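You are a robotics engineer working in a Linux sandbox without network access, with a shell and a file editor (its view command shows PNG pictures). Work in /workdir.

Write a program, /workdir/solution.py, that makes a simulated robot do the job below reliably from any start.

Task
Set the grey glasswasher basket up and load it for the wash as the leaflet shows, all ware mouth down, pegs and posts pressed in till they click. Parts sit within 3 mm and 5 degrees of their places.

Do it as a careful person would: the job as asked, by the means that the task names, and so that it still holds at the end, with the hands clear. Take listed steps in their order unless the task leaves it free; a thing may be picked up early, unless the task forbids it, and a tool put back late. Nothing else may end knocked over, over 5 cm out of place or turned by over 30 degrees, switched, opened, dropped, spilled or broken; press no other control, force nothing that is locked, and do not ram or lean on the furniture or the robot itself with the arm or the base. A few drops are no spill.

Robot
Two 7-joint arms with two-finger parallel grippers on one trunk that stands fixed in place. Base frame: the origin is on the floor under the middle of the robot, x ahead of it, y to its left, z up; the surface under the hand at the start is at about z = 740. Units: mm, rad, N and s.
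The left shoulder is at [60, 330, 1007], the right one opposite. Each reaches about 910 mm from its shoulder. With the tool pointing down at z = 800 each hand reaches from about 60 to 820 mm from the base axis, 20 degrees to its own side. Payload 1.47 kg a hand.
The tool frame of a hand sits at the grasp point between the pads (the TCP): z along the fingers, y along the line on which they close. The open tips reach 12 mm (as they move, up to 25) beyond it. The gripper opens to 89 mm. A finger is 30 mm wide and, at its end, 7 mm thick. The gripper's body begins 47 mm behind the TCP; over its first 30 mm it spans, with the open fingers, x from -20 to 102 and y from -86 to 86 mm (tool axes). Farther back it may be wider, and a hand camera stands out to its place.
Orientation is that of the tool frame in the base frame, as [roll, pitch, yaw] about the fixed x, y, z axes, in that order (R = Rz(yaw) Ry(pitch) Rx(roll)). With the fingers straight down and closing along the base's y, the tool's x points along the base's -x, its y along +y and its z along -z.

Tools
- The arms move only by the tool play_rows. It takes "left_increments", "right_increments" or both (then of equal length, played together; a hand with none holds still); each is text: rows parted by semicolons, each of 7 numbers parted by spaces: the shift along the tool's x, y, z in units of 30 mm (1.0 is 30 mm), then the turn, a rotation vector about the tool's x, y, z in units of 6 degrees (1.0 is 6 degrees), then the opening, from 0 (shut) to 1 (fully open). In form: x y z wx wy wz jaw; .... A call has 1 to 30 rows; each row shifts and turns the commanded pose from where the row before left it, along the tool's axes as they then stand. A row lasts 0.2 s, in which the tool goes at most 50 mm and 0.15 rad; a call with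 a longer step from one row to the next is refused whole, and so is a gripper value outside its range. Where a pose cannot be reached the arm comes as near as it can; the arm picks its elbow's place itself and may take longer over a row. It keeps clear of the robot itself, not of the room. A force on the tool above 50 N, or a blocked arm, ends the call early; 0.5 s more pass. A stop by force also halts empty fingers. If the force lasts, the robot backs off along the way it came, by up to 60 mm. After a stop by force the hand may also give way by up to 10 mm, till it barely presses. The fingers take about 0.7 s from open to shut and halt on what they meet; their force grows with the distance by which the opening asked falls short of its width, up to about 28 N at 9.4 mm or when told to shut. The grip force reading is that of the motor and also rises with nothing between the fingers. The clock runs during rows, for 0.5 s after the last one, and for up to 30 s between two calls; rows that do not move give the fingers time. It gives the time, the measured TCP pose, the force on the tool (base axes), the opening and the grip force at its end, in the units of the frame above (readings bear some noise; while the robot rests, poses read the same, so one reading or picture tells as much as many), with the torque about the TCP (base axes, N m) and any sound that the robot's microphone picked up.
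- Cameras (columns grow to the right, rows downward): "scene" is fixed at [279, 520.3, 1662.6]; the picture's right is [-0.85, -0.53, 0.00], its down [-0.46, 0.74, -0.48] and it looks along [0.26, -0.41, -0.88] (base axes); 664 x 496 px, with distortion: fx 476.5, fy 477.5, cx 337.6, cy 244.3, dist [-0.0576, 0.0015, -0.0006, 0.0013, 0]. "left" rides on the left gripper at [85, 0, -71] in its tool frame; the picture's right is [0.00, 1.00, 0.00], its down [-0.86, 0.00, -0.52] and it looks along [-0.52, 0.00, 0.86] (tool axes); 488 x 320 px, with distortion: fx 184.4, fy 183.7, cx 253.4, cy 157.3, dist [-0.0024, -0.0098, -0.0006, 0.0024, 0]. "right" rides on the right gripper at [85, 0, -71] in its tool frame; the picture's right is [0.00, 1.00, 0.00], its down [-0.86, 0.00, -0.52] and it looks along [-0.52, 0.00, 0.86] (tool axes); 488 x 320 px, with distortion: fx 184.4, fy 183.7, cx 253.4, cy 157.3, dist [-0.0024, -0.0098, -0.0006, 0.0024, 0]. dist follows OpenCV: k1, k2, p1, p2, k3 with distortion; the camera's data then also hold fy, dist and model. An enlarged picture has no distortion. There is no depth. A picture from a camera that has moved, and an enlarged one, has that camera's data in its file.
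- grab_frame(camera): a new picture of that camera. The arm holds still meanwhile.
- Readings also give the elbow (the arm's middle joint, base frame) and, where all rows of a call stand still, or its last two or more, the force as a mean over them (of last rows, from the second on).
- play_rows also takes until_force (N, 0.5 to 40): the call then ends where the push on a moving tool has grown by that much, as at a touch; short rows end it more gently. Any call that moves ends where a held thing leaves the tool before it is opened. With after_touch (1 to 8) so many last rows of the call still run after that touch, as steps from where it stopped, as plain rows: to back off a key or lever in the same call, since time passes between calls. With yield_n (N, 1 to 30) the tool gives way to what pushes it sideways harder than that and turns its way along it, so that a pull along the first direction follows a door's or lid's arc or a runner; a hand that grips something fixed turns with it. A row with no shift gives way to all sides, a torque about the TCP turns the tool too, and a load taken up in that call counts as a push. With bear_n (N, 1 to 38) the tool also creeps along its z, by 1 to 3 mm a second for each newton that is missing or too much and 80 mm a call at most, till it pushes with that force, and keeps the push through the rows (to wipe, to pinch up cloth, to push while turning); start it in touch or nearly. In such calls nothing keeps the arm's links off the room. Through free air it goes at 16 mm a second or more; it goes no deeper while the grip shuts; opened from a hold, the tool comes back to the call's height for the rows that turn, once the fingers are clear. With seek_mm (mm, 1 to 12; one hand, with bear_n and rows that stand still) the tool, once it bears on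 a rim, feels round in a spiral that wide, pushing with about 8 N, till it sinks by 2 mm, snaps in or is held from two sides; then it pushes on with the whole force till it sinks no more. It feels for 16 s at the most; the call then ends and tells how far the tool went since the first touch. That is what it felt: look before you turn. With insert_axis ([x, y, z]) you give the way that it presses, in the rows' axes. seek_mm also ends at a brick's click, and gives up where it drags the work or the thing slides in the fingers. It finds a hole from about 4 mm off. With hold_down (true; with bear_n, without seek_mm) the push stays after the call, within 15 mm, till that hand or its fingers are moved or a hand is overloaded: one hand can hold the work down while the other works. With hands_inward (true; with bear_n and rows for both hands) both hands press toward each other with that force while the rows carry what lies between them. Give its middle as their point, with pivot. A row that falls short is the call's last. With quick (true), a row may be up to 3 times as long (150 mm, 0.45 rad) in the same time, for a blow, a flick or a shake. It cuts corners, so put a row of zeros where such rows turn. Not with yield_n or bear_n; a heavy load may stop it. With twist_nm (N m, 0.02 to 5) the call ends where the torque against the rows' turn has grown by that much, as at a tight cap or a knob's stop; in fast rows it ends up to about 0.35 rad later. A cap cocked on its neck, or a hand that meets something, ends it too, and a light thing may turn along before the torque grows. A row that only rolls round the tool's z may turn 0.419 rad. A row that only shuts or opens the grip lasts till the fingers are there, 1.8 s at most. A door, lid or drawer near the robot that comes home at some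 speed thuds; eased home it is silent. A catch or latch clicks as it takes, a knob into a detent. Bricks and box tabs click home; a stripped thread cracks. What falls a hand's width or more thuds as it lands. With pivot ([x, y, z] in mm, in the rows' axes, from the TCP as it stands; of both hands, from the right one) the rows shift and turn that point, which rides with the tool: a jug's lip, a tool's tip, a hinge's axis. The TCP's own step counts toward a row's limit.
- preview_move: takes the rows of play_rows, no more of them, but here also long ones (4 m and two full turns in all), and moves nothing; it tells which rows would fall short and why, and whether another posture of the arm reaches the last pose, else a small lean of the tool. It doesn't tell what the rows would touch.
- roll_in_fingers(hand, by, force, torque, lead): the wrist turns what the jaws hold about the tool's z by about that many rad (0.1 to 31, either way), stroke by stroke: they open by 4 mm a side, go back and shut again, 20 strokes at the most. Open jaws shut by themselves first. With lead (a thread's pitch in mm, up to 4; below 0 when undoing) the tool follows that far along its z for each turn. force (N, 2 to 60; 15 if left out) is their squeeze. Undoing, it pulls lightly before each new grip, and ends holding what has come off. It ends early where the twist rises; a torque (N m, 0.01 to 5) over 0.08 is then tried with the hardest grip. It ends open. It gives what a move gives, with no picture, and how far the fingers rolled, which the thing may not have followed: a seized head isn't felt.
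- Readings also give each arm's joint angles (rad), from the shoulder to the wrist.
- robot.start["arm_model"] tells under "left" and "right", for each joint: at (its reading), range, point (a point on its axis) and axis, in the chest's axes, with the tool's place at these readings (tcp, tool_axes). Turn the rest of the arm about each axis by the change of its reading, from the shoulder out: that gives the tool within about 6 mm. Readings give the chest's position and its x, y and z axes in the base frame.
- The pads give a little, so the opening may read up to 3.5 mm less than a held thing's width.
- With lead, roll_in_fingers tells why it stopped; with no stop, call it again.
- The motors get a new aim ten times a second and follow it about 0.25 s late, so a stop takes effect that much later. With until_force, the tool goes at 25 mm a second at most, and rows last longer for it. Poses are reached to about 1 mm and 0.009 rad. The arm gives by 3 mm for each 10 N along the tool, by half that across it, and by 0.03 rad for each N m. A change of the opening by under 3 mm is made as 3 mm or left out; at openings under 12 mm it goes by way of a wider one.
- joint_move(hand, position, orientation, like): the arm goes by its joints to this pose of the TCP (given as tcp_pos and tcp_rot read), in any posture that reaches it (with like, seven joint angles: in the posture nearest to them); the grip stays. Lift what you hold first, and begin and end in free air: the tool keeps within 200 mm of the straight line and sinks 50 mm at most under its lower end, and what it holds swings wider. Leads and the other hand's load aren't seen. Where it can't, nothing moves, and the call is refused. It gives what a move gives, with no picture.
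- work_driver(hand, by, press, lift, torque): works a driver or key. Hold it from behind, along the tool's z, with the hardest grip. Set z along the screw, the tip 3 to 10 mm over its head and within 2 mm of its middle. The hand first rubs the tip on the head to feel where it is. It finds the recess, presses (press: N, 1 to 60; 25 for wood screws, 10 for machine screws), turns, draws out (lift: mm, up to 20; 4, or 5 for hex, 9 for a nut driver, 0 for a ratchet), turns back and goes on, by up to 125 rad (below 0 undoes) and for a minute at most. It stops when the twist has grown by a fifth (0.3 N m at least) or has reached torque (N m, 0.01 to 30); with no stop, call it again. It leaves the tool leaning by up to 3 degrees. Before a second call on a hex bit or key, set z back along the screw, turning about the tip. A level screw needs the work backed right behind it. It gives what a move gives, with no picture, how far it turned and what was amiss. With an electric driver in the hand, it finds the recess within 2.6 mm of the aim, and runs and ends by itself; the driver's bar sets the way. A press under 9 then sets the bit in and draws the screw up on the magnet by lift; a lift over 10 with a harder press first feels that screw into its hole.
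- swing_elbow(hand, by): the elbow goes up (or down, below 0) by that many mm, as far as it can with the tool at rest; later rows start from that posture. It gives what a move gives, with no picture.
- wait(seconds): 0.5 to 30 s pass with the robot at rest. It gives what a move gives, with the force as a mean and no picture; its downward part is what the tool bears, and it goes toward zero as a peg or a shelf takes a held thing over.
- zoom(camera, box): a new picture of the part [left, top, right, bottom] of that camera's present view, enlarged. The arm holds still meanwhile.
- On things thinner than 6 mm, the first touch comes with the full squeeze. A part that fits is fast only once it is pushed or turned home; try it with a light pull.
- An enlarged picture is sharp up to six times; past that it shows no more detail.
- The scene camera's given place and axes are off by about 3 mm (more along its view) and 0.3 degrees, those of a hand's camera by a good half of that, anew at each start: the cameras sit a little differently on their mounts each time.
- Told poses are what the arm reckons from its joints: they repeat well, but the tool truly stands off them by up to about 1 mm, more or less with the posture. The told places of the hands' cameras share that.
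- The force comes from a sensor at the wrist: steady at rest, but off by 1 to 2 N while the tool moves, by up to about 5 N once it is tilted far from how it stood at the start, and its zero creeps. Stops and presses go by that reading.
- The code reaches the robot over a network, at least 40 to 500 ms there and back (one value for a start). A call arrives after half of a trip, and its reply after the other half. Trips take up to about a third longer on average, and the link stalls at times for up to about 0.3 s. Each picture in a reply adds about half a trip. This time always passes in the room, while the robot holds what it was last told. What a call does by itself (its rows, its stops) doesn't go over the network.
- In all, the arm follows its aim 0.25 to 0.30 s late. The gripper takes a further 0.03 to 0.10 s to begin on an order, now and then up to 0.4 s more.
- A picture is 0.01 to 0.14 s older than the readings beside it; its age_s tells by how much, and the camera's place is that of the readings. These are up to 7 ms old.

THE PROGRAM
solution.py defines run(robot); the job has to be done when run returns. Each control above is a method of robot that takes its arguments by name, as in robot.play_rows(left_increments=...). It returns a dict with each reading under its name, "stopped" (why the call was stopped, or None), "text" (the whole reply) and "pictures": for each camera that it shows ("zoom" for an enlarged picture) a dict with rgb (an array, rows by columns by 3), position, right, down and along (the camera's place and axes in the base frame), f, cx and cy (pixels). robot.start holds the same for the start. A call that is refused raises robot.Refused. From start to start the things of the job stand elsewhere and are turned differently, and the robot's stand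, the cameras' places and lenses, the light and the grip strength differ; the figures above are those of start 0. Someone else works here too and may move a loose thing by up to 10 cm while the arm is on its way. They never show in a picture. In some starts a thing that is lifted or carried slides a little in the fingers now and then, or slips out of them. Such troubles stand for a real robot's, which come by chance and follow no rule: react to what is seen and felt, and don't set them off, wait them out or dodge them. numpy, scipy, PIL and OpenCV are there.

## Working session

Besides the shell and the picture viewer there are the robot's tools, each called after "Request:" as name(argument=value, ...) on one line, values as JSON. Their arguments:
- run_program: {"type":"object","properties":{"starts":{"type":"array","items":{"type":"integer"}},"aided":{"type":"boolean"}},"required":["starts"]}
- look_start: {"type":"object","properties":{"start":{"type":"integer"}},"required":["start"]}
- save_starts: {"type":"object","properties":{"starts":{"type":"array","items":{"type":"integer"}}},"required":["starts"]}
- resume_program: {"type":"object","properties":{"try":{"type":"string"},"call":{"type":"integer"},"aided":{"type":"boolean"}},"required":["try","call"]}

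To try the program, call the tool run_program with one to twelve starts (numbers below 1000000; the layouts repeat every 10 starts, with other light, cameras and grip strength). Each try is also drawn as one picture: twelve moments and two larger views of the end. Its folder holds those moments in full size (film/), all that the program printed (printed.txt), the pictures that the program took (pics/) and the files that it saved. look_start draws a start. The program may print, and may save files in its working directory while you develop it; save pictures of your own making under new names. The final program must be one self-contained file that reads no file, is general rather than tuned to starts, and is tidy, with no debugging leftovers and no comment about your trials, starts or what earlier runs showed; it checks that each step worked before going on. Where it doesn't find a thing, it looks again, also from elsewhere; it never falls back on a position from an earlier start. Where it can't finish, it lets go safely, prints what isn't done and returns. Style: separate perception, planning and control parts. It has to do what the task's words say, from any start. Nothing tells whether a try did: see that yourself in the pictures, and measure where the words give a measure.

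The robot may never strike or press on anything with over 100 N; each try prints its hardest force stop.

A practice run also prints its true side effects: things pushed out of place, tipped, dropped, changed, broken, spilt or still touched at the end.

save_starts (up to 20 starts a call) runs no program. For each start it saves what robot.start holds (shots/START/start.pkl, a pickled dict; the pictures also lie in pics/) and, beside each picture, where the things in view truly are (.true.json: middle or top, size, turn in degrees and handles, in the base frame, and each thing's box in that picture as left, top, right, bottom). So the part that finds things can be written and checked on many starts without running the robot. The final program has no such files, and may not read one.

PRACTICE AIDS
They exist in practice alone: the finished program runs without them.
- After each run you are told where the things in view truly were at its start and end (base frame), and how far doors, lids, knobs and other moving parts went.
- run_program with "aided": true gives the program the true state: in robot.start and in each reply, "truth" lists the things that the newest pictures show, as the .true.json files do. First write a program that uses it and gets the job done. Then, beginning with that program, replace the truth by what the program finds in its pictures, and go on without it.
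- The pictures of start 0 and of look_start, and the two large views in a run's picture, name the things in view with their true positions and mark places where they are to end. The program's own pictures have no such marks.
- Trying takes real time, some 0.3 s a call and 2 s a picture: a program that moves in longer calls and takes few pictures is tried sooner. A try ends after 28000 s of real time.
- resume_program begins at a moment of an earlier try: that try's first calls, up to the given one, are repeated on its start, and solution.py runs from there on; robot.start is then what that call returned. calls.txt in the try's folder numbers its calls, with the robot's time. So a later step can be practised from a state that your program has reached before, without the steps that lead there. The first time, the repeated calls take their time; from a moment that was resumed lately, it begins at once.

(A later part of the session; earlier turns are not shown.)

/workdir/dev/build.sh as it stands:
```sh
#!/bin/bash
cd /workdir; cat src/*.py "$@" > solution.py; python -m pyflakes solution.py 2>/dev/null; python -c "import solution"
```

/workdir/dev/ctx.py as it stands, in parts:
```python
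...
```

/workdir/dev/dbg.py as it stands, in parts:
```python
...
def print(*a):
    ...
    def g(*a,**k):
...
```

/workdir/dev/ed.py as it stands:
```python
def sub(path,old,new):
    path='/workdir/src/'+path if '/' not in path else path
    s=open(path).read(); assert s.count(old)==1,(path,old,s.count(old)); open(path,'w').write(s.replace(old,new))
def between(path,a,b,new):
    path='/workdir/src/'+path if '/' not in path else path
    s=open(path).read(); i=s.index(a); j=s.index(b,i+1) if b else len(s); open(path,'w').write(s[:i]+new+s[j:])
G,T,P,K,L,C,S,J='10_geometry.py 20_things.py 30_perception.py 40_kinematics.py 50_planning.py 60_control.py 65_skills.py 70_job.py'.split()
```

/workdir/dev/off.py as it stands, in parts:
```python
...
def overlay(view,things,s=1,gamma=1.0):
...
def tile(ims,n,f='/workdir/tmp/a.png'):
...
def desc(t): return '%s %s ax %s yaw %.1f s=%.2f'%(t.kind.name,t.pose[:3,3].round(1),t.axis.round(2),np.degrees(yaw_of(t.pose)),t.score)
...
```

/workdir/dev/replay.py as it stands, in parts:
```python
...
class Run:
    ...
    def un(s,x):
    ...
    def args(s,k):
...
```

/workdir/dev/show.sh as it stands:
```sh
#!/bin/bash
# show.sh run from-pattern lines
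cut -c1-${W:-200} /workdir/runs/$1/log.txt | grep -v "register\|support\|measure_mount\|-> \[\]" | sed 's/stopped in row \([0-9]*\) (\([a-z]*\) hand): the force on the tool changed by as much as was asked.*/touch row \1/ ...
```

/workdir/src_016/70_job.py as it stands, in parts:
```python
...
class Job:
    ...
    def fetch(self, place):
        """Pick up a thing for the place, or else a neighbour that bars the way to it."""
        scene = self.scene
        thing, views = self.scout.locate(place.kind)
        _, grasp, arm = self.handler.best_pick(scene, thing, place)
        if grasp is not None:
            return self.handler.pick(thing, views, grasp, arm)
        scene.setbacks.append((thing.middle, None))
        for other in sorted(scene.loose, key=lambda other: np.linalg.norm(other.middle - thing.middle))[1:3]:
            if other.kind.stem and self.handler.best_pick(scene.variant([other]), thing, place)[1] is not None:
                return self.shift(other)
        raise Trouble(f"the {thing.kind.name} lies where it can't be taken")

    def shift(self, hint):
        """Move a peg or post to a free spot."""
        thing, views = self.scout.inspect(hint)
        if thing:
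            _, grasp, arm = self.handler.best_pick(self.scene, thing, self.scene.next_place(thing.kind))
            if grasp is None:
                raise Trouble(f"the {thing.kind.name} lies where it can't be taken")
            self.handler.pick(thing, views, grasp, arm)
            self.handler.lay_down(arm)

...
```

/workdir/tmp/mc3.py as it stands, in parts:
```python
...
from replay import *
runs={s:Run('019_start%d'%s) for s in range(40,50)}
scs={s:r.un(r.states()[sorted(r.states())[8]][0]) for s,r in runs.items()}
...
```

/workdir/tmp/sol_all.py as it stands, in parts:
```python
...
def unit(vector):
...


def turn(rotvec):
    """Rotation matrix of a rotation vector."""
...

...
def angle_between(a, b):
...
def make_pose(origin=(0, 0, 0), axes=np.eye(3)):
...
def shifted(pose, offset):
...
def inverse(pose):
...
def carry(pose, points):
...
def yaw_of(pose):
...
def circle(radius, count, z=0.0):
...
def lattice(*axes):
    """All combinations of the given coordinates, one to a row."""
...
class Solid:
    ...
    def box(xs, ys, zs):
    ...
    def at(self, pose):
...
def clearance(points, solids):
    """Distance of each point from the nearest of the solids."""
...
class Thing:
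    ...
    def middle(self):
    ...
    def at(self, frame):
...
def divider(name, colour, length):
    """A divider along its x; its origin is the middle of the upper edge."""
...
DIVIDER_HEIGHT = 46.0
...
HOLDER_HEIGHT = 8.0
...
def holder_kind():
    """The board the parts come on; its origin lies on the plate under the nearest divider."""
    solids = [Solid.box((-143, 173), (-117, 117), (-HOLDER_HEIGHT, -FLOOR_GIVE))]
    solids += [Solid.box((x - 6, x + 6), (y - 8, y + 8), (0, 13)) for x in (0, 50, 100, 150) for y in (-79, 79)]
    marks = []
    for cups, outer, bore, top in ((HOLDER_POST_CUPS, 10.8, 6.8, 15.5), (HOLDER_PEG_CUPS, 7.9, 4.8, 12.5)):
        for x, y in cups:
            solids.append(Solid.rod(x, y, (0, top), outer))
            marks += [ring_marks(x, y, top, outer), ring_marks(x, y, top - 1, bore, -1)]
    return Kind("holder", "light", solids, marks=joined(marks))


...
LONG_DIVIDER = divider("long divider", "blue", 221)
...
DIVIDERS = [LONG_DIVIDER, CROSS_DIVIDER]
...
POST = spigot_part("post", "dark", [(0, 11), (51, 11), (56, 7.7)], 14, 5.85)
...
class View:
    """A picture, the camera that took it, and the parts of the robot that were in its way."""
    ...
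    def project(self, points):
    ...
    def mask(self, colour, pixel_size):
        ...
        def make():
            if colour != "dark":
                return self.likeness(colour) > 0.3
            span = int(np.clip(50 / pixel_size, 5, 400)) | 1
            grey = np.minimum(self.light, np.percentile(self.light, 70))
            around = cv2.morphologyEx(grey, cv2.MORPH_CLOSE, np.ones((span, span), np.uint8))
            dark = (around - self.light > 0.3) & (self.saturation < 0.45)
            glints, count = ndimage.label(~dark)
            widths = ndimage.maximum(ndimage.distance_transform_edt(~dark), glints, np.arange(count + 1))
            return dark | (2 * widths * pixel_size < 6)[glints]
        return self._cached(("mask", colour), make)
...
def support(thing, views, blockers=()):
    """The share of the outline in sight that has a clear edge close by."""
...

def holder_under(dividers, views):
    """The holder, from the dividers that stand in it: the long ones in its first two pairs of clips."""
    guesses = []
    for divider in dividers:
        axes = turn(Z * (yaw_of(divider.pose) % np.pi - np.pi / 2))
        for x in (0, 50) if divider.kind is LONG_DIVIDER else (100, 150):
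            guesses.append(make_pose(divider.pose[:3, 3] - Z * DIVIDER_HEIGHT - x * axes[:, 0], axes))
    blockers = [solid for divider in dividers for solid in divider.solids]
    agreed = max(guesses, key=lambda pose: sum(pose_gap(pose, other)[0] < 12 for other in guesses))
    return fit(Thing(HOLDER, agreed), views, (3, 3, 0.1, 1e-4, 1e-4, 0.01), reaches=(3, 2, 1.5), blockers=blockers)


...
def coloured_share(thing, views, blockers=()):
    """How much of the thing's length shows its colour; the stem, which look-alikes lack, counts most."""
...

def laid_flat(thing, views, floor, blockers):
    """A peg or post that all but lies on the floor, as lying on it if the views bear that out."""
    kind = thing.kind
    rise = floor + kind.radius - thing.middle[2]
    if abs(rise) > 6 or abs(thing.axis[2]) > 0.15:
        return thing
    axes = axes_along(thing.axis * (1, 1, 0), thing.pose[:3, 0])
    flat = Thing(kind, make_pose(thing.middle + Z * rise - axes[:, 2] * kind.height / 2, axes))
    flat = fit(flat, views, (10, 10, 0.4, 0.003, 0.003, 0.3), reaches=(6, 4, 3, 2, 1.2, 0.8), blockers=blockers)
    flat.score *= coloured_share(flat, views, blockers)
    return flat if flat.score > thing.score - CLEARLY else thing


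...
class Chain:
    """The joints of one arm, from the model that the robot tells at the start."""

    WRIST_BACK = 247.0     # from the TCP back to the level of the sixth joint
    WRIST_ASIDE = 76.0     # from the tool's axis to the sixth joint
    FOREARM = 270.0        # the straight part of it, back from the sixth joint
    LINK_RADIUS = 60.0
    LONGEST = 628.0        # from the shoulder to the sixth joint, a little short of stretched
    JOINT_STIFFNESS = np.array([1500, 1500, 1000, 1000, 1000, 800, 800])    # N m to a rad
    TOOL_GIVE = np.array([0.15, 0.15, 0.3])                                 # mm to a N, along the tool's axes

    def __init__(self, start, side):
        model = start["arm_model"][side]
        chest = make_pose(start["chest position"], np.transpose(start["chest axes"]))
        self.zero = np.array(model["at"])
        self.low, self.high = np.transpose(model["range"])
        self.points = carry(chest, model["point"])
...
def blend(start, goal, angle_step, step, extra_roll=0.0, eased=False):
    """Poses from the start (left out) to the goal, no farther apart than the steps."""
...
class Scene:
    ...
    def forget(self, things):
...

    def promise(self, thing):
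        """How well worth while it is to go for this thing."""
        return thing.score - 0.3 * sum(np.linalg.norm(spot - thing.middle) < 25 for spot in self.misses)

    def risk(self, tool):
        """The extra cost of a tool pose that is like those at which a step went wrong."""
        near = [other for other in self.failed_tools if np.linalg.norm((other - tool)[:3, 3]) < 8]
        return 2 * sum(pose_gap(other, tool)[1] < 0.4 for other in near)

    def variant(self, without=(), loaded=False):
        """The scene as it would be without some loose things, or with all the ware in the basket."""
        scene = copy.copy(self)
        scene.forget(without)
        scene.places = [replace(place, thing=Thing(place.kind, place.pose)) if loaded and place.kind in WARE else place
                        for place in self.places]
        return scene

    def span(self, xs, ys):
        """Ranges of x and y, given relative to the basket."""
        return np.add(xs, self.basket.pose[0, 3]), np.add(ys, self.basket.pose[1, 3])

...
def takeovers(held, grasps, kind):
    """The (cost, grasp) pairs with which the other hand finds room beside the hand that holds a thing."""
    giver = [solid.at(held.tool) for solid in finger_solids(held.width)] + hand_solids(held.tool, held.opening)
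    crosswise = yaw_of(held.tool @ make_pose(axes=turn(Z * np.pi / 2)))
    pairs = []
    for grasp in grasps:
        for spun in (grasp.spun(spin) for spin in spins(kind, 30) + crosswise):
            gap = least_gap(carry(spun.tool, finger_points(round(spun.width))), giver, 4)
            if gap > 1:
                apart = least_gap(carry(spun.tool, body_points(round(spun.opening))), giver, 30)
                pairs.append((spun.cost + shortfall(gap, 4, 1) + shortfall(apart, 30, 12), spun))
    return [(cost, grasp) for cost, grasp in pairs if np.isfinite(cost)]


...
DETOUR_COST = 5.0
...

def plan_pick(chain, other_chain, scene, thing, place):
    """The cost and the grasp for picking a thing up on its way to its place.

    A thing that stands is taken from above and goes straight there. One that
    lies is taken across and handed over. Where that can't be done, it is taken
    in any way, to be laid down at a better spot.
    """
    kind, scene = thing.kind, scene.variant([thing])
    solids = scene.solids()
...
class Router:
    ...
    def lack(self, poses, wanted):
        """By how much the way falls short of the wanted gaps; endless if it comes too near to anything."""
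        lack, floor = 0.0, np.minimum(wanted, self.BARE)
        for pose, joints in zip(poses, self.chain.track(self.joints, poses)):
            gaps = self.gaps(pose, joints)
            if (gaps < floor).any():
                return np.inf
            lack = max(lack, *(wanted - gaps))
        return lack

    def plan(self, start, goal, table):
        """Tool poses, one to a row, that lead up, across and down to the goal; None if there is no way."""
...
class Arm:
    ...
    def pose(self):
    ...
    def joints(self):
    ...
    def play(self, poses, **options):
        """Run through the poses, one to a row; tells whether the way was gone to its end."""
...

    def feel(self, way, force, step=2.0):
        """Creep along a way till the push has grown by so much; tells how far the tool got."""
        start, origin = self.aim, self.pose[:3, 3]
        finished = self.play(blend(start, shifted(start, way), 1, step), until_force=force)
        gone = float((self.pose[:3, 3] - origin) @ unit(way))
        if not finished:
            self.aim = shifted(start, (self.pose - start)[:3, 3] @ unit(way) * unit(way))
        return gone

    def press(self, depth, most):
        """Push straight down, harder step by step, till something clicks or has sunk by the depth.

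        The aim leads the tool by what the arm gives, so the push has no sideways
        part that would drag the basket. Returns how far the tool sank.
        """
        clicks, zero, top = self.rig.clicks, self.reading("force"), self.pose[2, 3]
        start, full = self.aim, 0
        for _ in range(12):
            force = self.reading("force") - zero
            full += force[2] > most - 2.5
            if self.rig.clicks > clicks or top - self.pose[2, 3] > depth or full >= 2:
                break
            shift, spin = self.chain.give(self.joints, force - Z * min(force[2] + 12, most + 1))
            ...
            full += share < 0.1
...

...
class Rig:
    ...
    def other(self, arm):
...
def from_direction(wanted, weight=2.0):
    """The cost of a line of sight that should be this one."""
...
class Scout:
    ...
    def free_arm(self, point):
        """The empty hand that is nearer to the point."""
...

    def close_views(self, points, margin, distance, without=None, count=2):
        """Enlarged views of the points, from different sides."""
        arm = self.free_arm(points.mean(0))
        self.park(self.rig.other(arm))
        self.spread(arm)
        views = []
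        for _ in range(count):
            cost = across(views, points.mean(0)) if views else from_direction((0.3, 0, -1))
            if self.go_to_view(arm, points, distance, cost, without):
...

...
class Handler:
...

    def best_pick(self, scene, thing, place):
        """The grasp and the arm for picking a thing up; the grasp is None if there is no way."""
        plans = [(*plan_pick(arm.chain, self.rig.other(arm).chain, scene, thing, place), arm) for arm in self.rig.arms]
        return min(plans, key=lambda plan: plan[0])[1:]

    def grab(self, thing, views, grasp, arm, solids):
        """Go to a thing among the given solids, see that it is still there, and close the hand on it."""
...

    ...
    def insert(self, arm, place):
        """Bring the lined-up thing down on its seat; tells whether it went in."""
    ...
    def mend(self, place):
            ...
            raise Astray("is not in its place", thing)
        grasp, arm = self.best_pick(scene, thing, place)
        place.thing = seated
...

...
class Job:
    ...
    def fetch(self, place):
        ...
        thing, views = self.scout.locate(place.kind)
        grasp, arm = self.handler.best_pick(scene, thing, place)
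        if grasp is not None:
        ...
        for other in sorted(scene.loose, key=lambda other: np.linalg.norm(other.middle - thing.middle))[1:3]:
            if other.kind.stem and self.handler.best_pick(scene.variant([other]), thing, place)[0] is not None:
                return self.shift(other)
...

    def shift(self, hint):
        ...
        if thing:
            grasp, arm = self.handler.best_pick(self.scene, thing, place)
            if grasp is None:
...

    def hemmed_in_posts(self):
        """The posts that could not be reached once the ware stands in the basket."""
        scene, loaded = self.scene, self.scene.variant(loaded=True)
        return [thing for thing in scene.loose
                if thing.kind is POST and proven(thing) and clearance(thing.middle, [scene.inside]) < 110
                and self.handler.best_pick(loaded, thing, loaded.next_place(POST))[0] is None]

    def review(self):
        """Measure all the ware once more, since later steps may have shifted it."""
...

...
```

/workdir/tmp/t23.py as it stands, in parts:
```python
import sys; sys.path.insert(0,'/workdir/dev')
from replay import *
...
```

View /workdir/tmp/a.png

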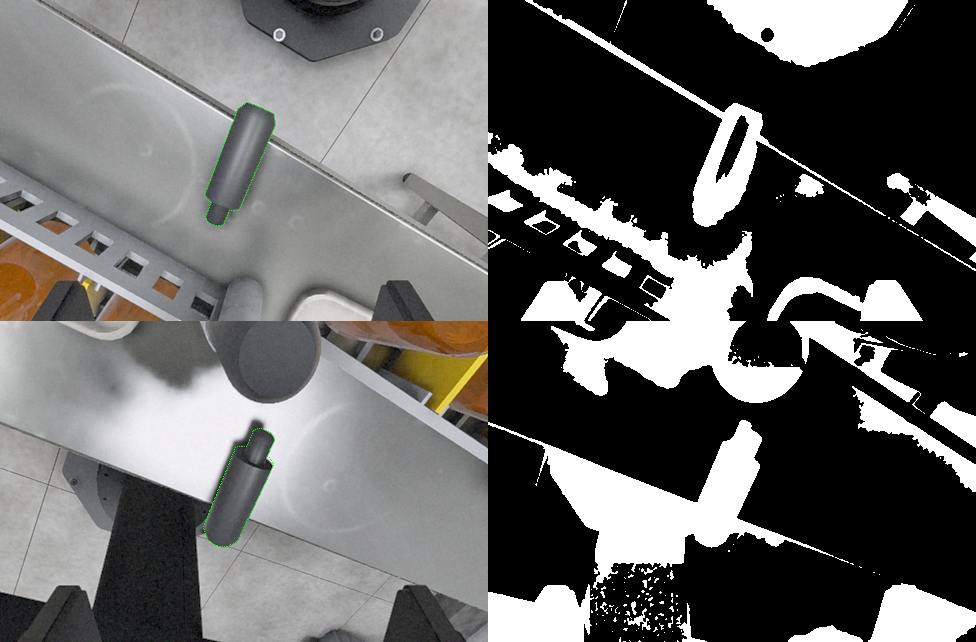

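```bash
cd /workdir; grep -h -B1 -A2 "slipped" runs/013_start9/printed.txt | head; python dev/ctx.py "left the tool|has shifted in" 5 2 016_start34 $(grep -l "has shifted" runs/*/log.txt | cut -d/ -f2) | cut -c1-220
cat > tmp/t24.py <<'E'
import sys; sys.path.insert(0,'/workdir/dev')
from replay import *
import inspect as I
src=I.getsource(View.mask).replace('< 6)','< LIM)'); import textwrap; ns=dict(sol_all.__dict__); exec(textwrap.dedent(src),ns); View.mask=ns['mask']
for s in range(40,50):
    r=Run('019_start%d'%s)
    picked=[r.un(x[1][3]).middle for x in r.rec if x[0]=='plan_pick' and x[1][3][1]=='post']
    for k,x in enumerate(r.rec):
        if x[0]=='laid_flat' and x[3][1]=='post':
            out=[]
            for lim in (6,9,12):
                ns['LIM']=lim; a,kw,res=r.args(k); out.append(support(res,a[1],a[3])*coloured_share(res,a[1],a[3]))
            true=any(np.linalg.norm(res.middle-m)<5 for m in picked)
            if max(out)-min(out)>0.02 or (true and out[0]<.75) or (not true and out[2]>.55): print(s,k,true,res.middle.round(),np.round(out,2))
E
timeout 500 python tmp/t24.py
```

```text
== 016_start34
[ 1269 #456] ~ play_rows stops so far: 3, the hardest at 61 N
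[ 1273 #457] ~ play_rows stops so far: 3, the hardest at 61 N
[ 1273 #457] feel left [ 6.46 1.37 -29.26] 4 -> 30.05 of 30.0 f4 F=[ 0. 0.2 -0.2] (4s)
[ 1274 #458] ~ play_rows stops so far: 3, the hardest at 61 N
[ 1274 #458] take left -> None w=48.1 F=[-0.2 0.2 0.2] (12s)
[ 1277 #459] ~ play_rows stops so far: 3, the hardest at 61 N | stopped in row 6 (left hand): the held thing left the tool; the commanded pose is now the measured one
== 016_start30
[ 1694 #946] feel left [ 0. 0. 24.] 4 -> 24.20 of 24.0 f20 F=[-0.7 -0.2 -0.6] (4s)
[ 1694 #946] plan_place r448 left green glass -> [0.05 <T [548.9 211.4 827.1] z[-0. -0. -1.] x[ 0.68 -0.73 0. ]>]
[ 1694 #946] > seat left left green glass <T [548.9 211.4 827.1] z[-0. -0. -1.] x[ 0.68 -0.73 0. ]>
[ 1701 #950] find_in_hand r451 [v342 v343] -> <green glass [571.6 180.7 824.9] ax[-0.43 0.52 0.74] yaw-9.4 s0.59> (5s)
[ 1708 #954] find_in_hand r454 [v344] -> <green glass [566.9 192.4 805.1] ax[-0.31 0.31 0.9 ] yaw-16.0 s0.79>
left green glass: the green glass has shifted in the fingers
43 498 True [ 494. -185.  755.] [0.7 0.7 0.7]
44 579 True [ 710. -282.  763.] [0.71 0.71 0.71]
49 453 True [361.  72. 752.] [0.61 0.79 0.79]
49 460 False [829.  15. 771.] [0.48 0.48 0.53]
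49 464 True [361.  72. 752.] [0.61 0.8  0.8 ]
49 532 True [361.  72. 752.] [0.6  0.78 0.78]
```

```bash
cd /workdir; cat > tmp/e3.py <<'E'
import sys; sys.path.insert(0,'/workdir/dev')
from ed import *
between(C,'    def feel(self','    def press(self','''    def feel(self, way, force, step=2.0):
        """Creep along a way till the push has grown by so much, twice at one spot; tells how far the tool got."""
        start, origin, gone = self.aim, self.pose[:3, 3], -np.inf
        for _ in range(4):
            finished = self.play(blend(self.aim, shifted(start, way), 1, step), until_force=force)
            before, gone = gone, float((self.pose[:3, 3] - origin) @ unit(way))
            if not finished:
                self.aim = shifted(start, (self.pose - start)[:3, 3] @ unit(way) * unit(way))
            if finished or gone < before + 2 or gone > np.linalg.norm(way) - 2:
                break
        return gone

''')
sub(P,'def holder_under(dividers, views):','def holder_under(dividers, views, table):')
sub(P,"make_pose(divider.pose[:3, 3] - Z * DIVIDER_HEIGHT - x * axes[:, 0], axes)","make_pose((*divider.pose[:2, 3], table + HOLDER_HEIGHT) - x * axes[:, 0], axes)")
sub(S,'holder_under(dividers, views)','holder_under(dividers, views, scene.table)')
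sub(T,'Solid.box((-143, 173), (-117, 117),','Solid.box((-145, 175), (-119, 119),')
sub(P,'pixel_size < 6)[glints]','pixel_size < 9)[glints]')
sub(K,"    JOINT_STIFFNESS","    MOST_FOLDED = 2.85     # the elbow's angle\n    JOINT_STIFFNESS")
sub(L,"            if (gaps < floor).any():","            if (gaps < floor).any() or joints[3] > max(Chain.MOST_FOLDED, self.joints[3]):")
sub(L,"endless if it comes too near to anything.","endless if it can't be gone.")
# views vary after misses
sub(S,'''    def close_views(self, points, margin, distance, without=None, count=2):
        """Enlarged views of the points, from different sides."""
        arm = self.free_arm(points.mean(0))
''','''    def close_views(self, points, margin, distance, without=None, count=2):
        """Enlarged views of the points from different sides, and from new ones after each miss there."""
        arm, misses = self.free_arm(points.mean(0)), self.scene.misses_at(points.mean(0))
        first = turn(Z * 2.1 * misses) @ (0.5 if misses else 0.3, 0, -1)
''')
sub(S,"else from_direction((0.3, 0, -1))","else from_direction(first)")
between(L,'    def promise(self','    def risk(self','''    def misses_at(self, point):
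        return sum(np.linalg.norm(spot - point) < 25 for spot in self.misses)

    def promise(self, thing):
        """How well worth while it is to go for this thing."""
        return thing.score - 0.3 * self.misses_at(thing.middle)

''')
between(L,'    def variant(self','    def span(self','''    def variant(self, without=(), finished=False):
        """The scene as it would be without some loose things, or with all places filled."""
        scene = copy.copy(self)
        scene.forget(without)
        if finished:
            scene.places = [replace(place, thing=Thing(place.kind, place.pose)) for place in self.places]
        return scene

''')
sub(L,"    crosswise = yaw_of(held.tool @ make_pose(axes=turn(Z * np.pi / 2)))\n","    crosswise = yaw_of(held.tool @ make_pose(axes=turn(Z * np.pi / 2))) * (kind not in DIVIDERS)\n")
between(S,'    def best_pick(self','    def grab(self','''    def best_pick(self, scene, thing, place):
        """The cost, the grasp and the arm for picking a thing up; the grasp is None if there is no way."""
        plans = [(*plan_pick(arm.chain, self.rig.other(arm).chain, scene, thing, place), arm) for arm in self.rig.arms]
        return min(plans, key=lambda plan: plan[0])

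''')
sub(S,"        grasp, arm = self.best_pick(scene, thing, place)","        _, grasp, arm = self.best_pick(scene, thing, place)")
sub(J,"        grasp, arm = self.handler.best_pick(scene, thing, place)","        _, grasp, arm = self.handler.best_pick(scene, thing, place)")
sub(J,"thing, place)[0] is not None:","thing, place)[1] is not None:")
sub(J,"            grasp, arm = self.handler.best_pick(self.scene","            _, grasp, arm = self.handler.best_pick(self.scene")
between(J,'    def hemmed_in_posts','    def review','''    def hemmed_in_posts(self):
        """The posts that would be hard to reach once the ware and the other posts stand in the basket."""
        scene, finished = self.scene, self.scene.variant(finished=True)
        return [thing for thing in scene.loose
                if thing.kind is POST and thing.score > 0.55 and clearance(thing.middle, [scene.inside]) < 130
                and self.handler.best_pick(finished, thing, finished.places[-1])[0] > DETOUR_COST]

''')
E
python tmp/e3.py; dev/build.sh dev/dbg.py; cat > tmp/t25.py <<'E'
import sys; sys.path.insert(0,'/workdir/dev')
from replay import *
for run,ks in (('019_start48',(222,224,226)),):
  r=Run(run)
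  for k in ks:
    a,kw,res=r.args(k); sc=a[2].variant(finished=True); t0=time.time()
    print(desc(a[3]),[ (round(c,1),g and g.rough) for c,g in (plan_pick(r.chains[p],r.chains[q],sc,a[3],sc.places[-1]) for p,q in (('right','left'),('left','right')))],round(time.time()-t0))
r=Run('019_start48')
for k in (422,):
    a,kw,res=r.args(k); print(desc(a[3]),[ (round(c,1),g and g.rough) for c,g in (plan_pick(r.chains[p],r.chains[q],a[2],a[3],a[4]) for p,q in (('right','left'),('left','right')))])
import cProfile,pstats
r=Run('019_start41'); a,kw,res=r.args(168); cProfile.run('plan_pick(*a)','tmp/prof'); pstats.Stats('tmp/prof').sort_stats('cumtime').print_stats(22)
E
OMP_NUM_THREADS=1 python tmp/t25.py | cut -c1-150 | grep -v "^$"
```

```text
post [747.8   4.2 750.8] ax [ 0.93  0.37 -0.01] yaw -70.4 s=0.84 [(inf, None), (inf, None)] 5
post [644.3 -47.3 749.8] ax [ 0.   -0.99  0.1 ] yaw 2.3 s=0.70 [(np.float64(8.0), False), (np.float64(8.3), False)] 14
post [441.1  30.1 750.4] ax [-0.48 -0.87  0.01] yaw -28.9 s=0.81 [(np.float64(2.7), False), (np.float64(2.6), False)] 21
post [746.9   4.2 751. ] ax [0.93 0.37 0.02] yaw -66.9 s=0.93 [(inf, None), (inf, None)]
Sat Jan  2 22:51:04 2027    tmp/prof
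         19462817 function calls in 27.761 seconds
   Ordered by: cumulative time
   List reduced from 228 to 22 due to restriction <22>
   ncalls  tottime  percall  cumtime  percall filename:lineno(function)
        1    0.000    0.000   27.775   27.775 {built-in method builtins.exec}
        1    0.001    0.001   27.775   27.775 <string>:1(<module>)
        1    0.023    0.023   27.773   27.773 /workdir/tmp/sol_all.py:1473(plan_pick)
       19    0.005    0.000   27.408    1.443 /workdir/tmp/sol_all.py:1249(cheapest)
     1926    0.019    0.000   25.947    0.013 /workdir/tmp/sol_all.py:1494(extra_cost)
    52463    0.497    0.000   21.475    0.000 /workdir/tmp/sol_all.py:1278(least_gap)
      211    0.087    0.000   20.344    0.096 /workdir/tmp/sol_all.py:1454(takeovers)
   573579    8.191    0.000   16.837    0.000 /workdir/tmp/sol_all.py:147(distance)
     2183    0.031    0.000    7.030    0.003 /workdir/tmp/sol_all.py:1420(grasp_cost)
   573579    4.544    0.000    5.405    0.000 /workdir/tmp/sol_all.py:135(local)
      905    0.007    0.000    4.012    0.004 /workdir/tmp/sol_all.py:1302(reach_cost)
      905    0.020    0.000    3.984    0.004 /workdir/tmp/sol_all.py:1057(posture)
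     4282    0.216    0.000    3.483    0.001 /workdir/tmp/sol_all.py:1037(approach)
  2071911    3.282    0.000    3.282    0.000 {method 'reduce' of 'numpy.ufunc' objects}
     4731    0.014    0.000    2.326    0.000 /workdir/tmp/sol_all.py:1286(room)
     9445    0.073    0.000    1.955    0.000 /workdir/tmp/sol_all.py:1018(forward)
    52463    1.068    0.000    1.897    0.000 /workdir/tmp/sol_all.py:177(near_line)
   633710    0.254    0.000    1.593    0.000 {method 'sum' of 'numpy.ndarray' objects}
   695072    0.278    0.000    1.542    0.000 {method 'max' of 'numpy.ndarray' objects}
        1    0.001    0.001    1.479    1.479 /workdir/tmp/sol_all.py:1442(placing_grasps)
       18    0.001    0.000    1.478    0.082 /workdir/tmp/sol_all.py:1433(plan_place)
      257    0.001    0.000    1.454    0.006 /workdir/tmp/sol_all.py:1439(<lambda>)
```

```bash
cd /workdir; grep -n "slipped" runs/013_start9/printed.txt runs/016_start34/printed.txt | cut -c1-200; ls runs/013_start9; grep -n -B12 -A6 "left the tool" runs/016_start34/log.txt | grep -v "register\|stops so far: 3, the hardest at 61 N$" | cut -c1-220; ls runs | wc -l; grep -l "left the tool" runs/*/calls.txt; head -c 600 runs/019_start49/calls.txt
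```

```text
runs/016_start34/printed.txt:604:right red beaker: the red beaker has slipped from the fingers
calls.txt
film.png
printed.txt
rec.pkl
solution.py
start.pkl
states.pkl
v
591-[ 1260 #451]  plan_pick r160 right red beaker -> [0.19 <G p[-6.4  0.  73.9] z[ 0.21 -0.   -0.98] w49.8/61.8 c0.10>]  (2s)
592-[ 1260 #451]  > pick <red beaker [673.  192.6 745.4] ax[-0.01 -0.01  1.  ] yaw7.8 s0.72> [v61 v62] <G p[-6.4  0.  73.9] z[ 0.21 -0.   -0.98] w49.8/61.8 c0.10> left
595-[ 1267 #454]   fit r161 [v61 v62 v63] -> <red beaker [673.  192.7 745. ] ax[-0.01 -0.02  1.  ] yaw7.9 s0.63>  
596-[ 1267 #454]   support r162 [v63] -> 0.52  
600-[ 1273 #457]   feel  left [  6.46   1.37 -29.26] 4 -> 30.05 of 30.0 f4 F=[ 0.   0.2 -0.2] q=[ 0.44  0.57 -0.21  1.78  0.02  0.61  0.39] (4s)
602-[ 1274 #458]   take  left -> None w=48.1 F=[-0.2  0.2  0.2] (12s)
603:[ 1277 #459]     ~ play_rows stops so far: 3, the hardest at 61 N | stopped in row 6 (left hand): the held thing left the tool; the commanded pose is now the measured one
604-right red beaker: the red beaker has slipped from the fingers
605-[ 1277 #459]  > look_round <red beaker [674.8 192.  773.3] ax[-0.01 -0.01  1.  ] yaw7.8 s0.63>
62
1 3.4 s joint_move
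2 6.9 s joint_move
3 10.4 s play_rows
4 10.5 s zoom
5 10.7 s grab_frame
6 13.1 s play_rows
7 13.2 s zoom
8 13.3 s zoom
9 15.6 s play_rows
10 15.7 s zoom
11 15.8 s zoom
12 18.4 s play_rows
13 18.5 s zoom
14 18.6 s grab_frame
15 20.9 s play_rows
16 21.0 s zoom
17 21.1 s grab_frame
18 24.0 s play_rows
19 24.1 s grab_frame
20 26.2 s play_rows
21 26.3 s grab_frame
22 29.1 s play_rows
23 29.2 s grab_frame
24 32.9 s play_rows
25 35.9 s play_rows
26 36.0 s zoom
27 36.1 s grab_frame
28 38.6 s play_rows
29 38.7 s zoom
30 38.9 s grab_frame
31 41.5 s play_rows
32 41.6 s zoom
33 41.8 s g
```

```bash
cd /workdir; cat > tmp/t26.py <<'E'
import sys,os; sys.path.insert(0,'/workdir/dev')
from replay import *
# how far do held things turn out to have moved in the fingers between measurements?
for s in range(40,50):
    r=Run('019_start%d'%s); out=[]
    for k,x in enumerate(r.rec):
        if x[0]=='find_in_hand' and x[3] is not None:
            g,res=r.un(x[1][0]),r.un(x[3]); d=np.linalg.norm(g.middle-res.middle); a=np.degrees(angle_between(g.axis,res.axis))
            if d>2.5 or a>4: out.append('r%d %s %.1fmm %.0fdeg s%.2f'%(k,g.kind.name,d,a,res.score))
    print(s,out)
E
python tmp/t26.py
```

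```text
40 ['r104 cross divider 4.2mm 0deg s0.96']
41 []
42 ['r138 red peg 3.2mm 2deg s0.99', 'r203 orange peg 3.0mm 0deg s0.95', 'r302 green glass 2.6mm 1deg s0.83', 'r441 post 2.6mm 0deg s0.97']
43 ['r484 post 5.7mm 3deg s1.00', 'r487 post 3.5mm 2deg s0.93', 'r510 post 4.1mm 2deg s0.99', 'r513 post 4.0mm 3deg s0.99', 'r516 post 3.9mm 3deg s0.92', 'r519 post 3.9mm 3deg s0.98']
44 ['r54 long divider 3.7mm 0deg s0.98', 'r433 post 2.6mm 0deg s0.86']
45 ['r94 cross divider 0.6mm 4deg s0.97']
46 []
47 ['r357 post 1.9mm 4deg s0.83', 'r361 post 2.5mm 4deg s0.90']
48 ['r211 orange peg 0.6mm 6deg s0.82', 'r446 post 3.4mm 2deg s0.91']
49 ['r135 red peg 1.1mm 4deg s0.94']
```

```bash
cd /workdir; dev/show.sh 019_start43 "r505 " 26 | cut -c1-200; cat > tmp/t27.py <<'E'
import sys,os; sys.path.insert(0,'/workdir/dev')
from replay import *
r=Run('019_start43'); ims=[]
for k in (510,513,516,519):
    a,kw,res=r.args(k); print(k,desc(a[0].at(inverse(a[1]))),'->',desc(res.at(inverse(a[1]))))
    for v in a[2]: ims.append(overlay(v,[res],1,.6))
tile(ims[:6],2)
E
python tmp/t27.py
```

```text
[ 1726 #968] find_in_hand r505 [v280 v281] -> <post [520. 119.4 950.9] ax[ 0. -0.76 0.65] yaw0.3 s0.84> 
[ 1731 #970] feel right [ -0. 22.85 -19.44] 4 -> 29.68 of 30.0 f4 F=[ 0. -0.4 0.2] q=[0.06 0.27 0.53 1.93 0.98 0.72 0.91] (3s)
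[ 1732 #971] take right -> True w=22.0 F=[-0.6 -1. 0.3] (5s)
[ 1735 #975] find_in_hand r506 [v282 v283] -> <post [520.4 119.8 951.1] ax[-0. -0.77 0.64] yaw0.2 s0.91> 
[ 1739 #977] plan_place r507 near right post -> [0.00 <T [ 489. -120.5 842.3] z[ 0.01 -0. -1. ] x[0.97 0.25 0.01]>] 
[ 1739 #977] > seat right near right post <T [ 489. -120.5 842.3] z[ 0.01 -0. -1. ] x[0.97 0.25 0.01]>
[ 1748 #983] find_in_hand r510 [v284] -> <post [ 487.4 -121.5 866.3] ax[-0.04 -0.01 1. ] yaw74.6 s0.99> 
[ 1752 #988] find_in_hand r513 [v286 v287] -> <post [ 490.6 -120.6 814.3] ax[0.06 0.01 1. ] yaw74.8 s0.99> 
[ 1755 #993] find_in_hand r516 [v288] -> <post [ 486.9 -122. 808.7] ax[-0.05 -0.01 1. ] yaw74.7 s0.92> 
[ 1757 #998] find_in_hand r519 [v290 v291] -> <post [ 490. -121. 813.3] ax[0.05 0.01 1. ] yaw74.8 s0.98> 
[ 1762 #1001] ~ play_rows touch row 12
[ 1762 #1001] feel right [ -0. -0. -25.39] 5 -> 20.40 of 25.4 f5 F=[ 0. -0.6 0.6] q=[ 0.07 0.2 0.39 2.2 -0.11 0.74 0.28] (6s)
[ 1764 #1002] . F [-1.1 -1.6 11.7] z 843.6 xy [ 489.7 -120.6] lead [-1.4 -0.2 0.2]
[ 1765 #1003] . F [ 0.1 -0.7 20.1] z 842.3 xy [ 489.8 -120.4] lead [-4.1 -1.5 -5.4]
[ 1765 #1003] ~ play_rows heard: snap
[ 1766 #1004] . F [ 0.2 -0.2 0.2] z 842.3 xy [ 489.7 -120.4] lead [ -7. -3.1 -12.7]
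[ 1766 #1004] press right 3.49 -> 1.50 (10s)
[ 1769 #1008] fit r522 [v292 v293] -> <post [ 488.8 -121. 788.9] ax[-0. -0. 1.] yaw75.3 s0.98> 
[ 1769 #1008] measure near right post [v292 v293] -> None ERR [ 0.13 -0.02 -0.62] 0.6mm 0.2deg s0.98 clicks 7 
[ 1773 #1010] > review
[ 1784 #1015] steady_fit r525 [v294 v295] -> <red beaker [673.3 -74.1 747.5] ax[-0. 0. 1.] yaw-0.2 s0.67> 
[ 1784 #1015] measure right red beaker [v294 v295] -> None ERR [-0.52 0.4 -0.01] 0.7mm 0.0deg s0.67 clicks 7 
[ 1784 #1015] steady_fit r526 [v294 v295] -> <red beaker [674.8 -0. 747.5] ax[-0. 0. 1.] yaw-0.1 s0.70> 
[ 1784 #1015] measure middle red beaker [v294 v295] -> None ERR [0.78 0.49 0.01] 0.9mm 0.0deg s0.70 clicks 7 
[ 1784 #1015] steady_fit r527 [v294 v295] -> <red beaker [673.7 73.2 747.5] ax[-0. 0. 1.] yaw-0.8 s0.69> 
[ 1784 #1015] measure left red beaker [v294 v295] -> None ERR [-0.53 -0.25 -0.01] 0.6mm 0.0deg s0.69 clicks 7 
510 post [-0.7  0.3 52.8] ax [ 0.01  0.   -1.  ] yaw -60.3 s=0.91 -> post [-3.1 -0.1 54.9] ax [-0.04  0.   -1.  ] yaw -60.3 s=0.99
513 post [-3.1 -0.1 54.9] ax [-0.04  0.   -1.  ] yaw -60.3 s=0.99 -> post [-1.5  0.2 52.3] ax [ 0.02 -0.   -1.  ] yaw -60.4 s=0.99
516 post [-1.5  0.2 52.3] ax [ 0.02 -0.   -1.  ] yaw -60.4 s=0.99 -> post [-3.1  0.2 54.7] ax [-0.04 -0.   -1.  ] yaw -60.3 s=0.92
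519 post [-3.1  0.2 54.7] ax [-0.04 -0.   -1.  ] yaw -60.3 s=0.92 -> post [-1.6  0.2 52.3] ax [ 0.02 -0.   -1.  ] yaw -60.4 s=0.98
```

```bash
cd /workdir; cat > tmp/t28.py <<'E'
import sys,os; sys.path.insert(0,'/workdir/dev')
from replay import *
r=Run('019_start40'); ims=[]
ks=[k for k,x in enumerate(r.rec) if x[0]=='find_in_hand' and 'divider' in x[1][0][1]]
for k in (ks[0],ks[-1]):
    a,kw,res=r.args(k); v=a[2][-1]; im=overlay(v,[res],2,.7)
    x=37 if res.kind is LONG_DIVIDER else 35
    for p in lattice((-x,x),[0],(-10,-36)):
        u=v.project(carry(res.pose,p))*2; cv2.circle(im,(int(u[0]),int(u[1])),3,(0,0,255) if p[2]>-20 else (255,0,255),1)
    ims.append(im)
tile(ims,1)
E
python tmp/t28.py
```

```text
(no output)
```

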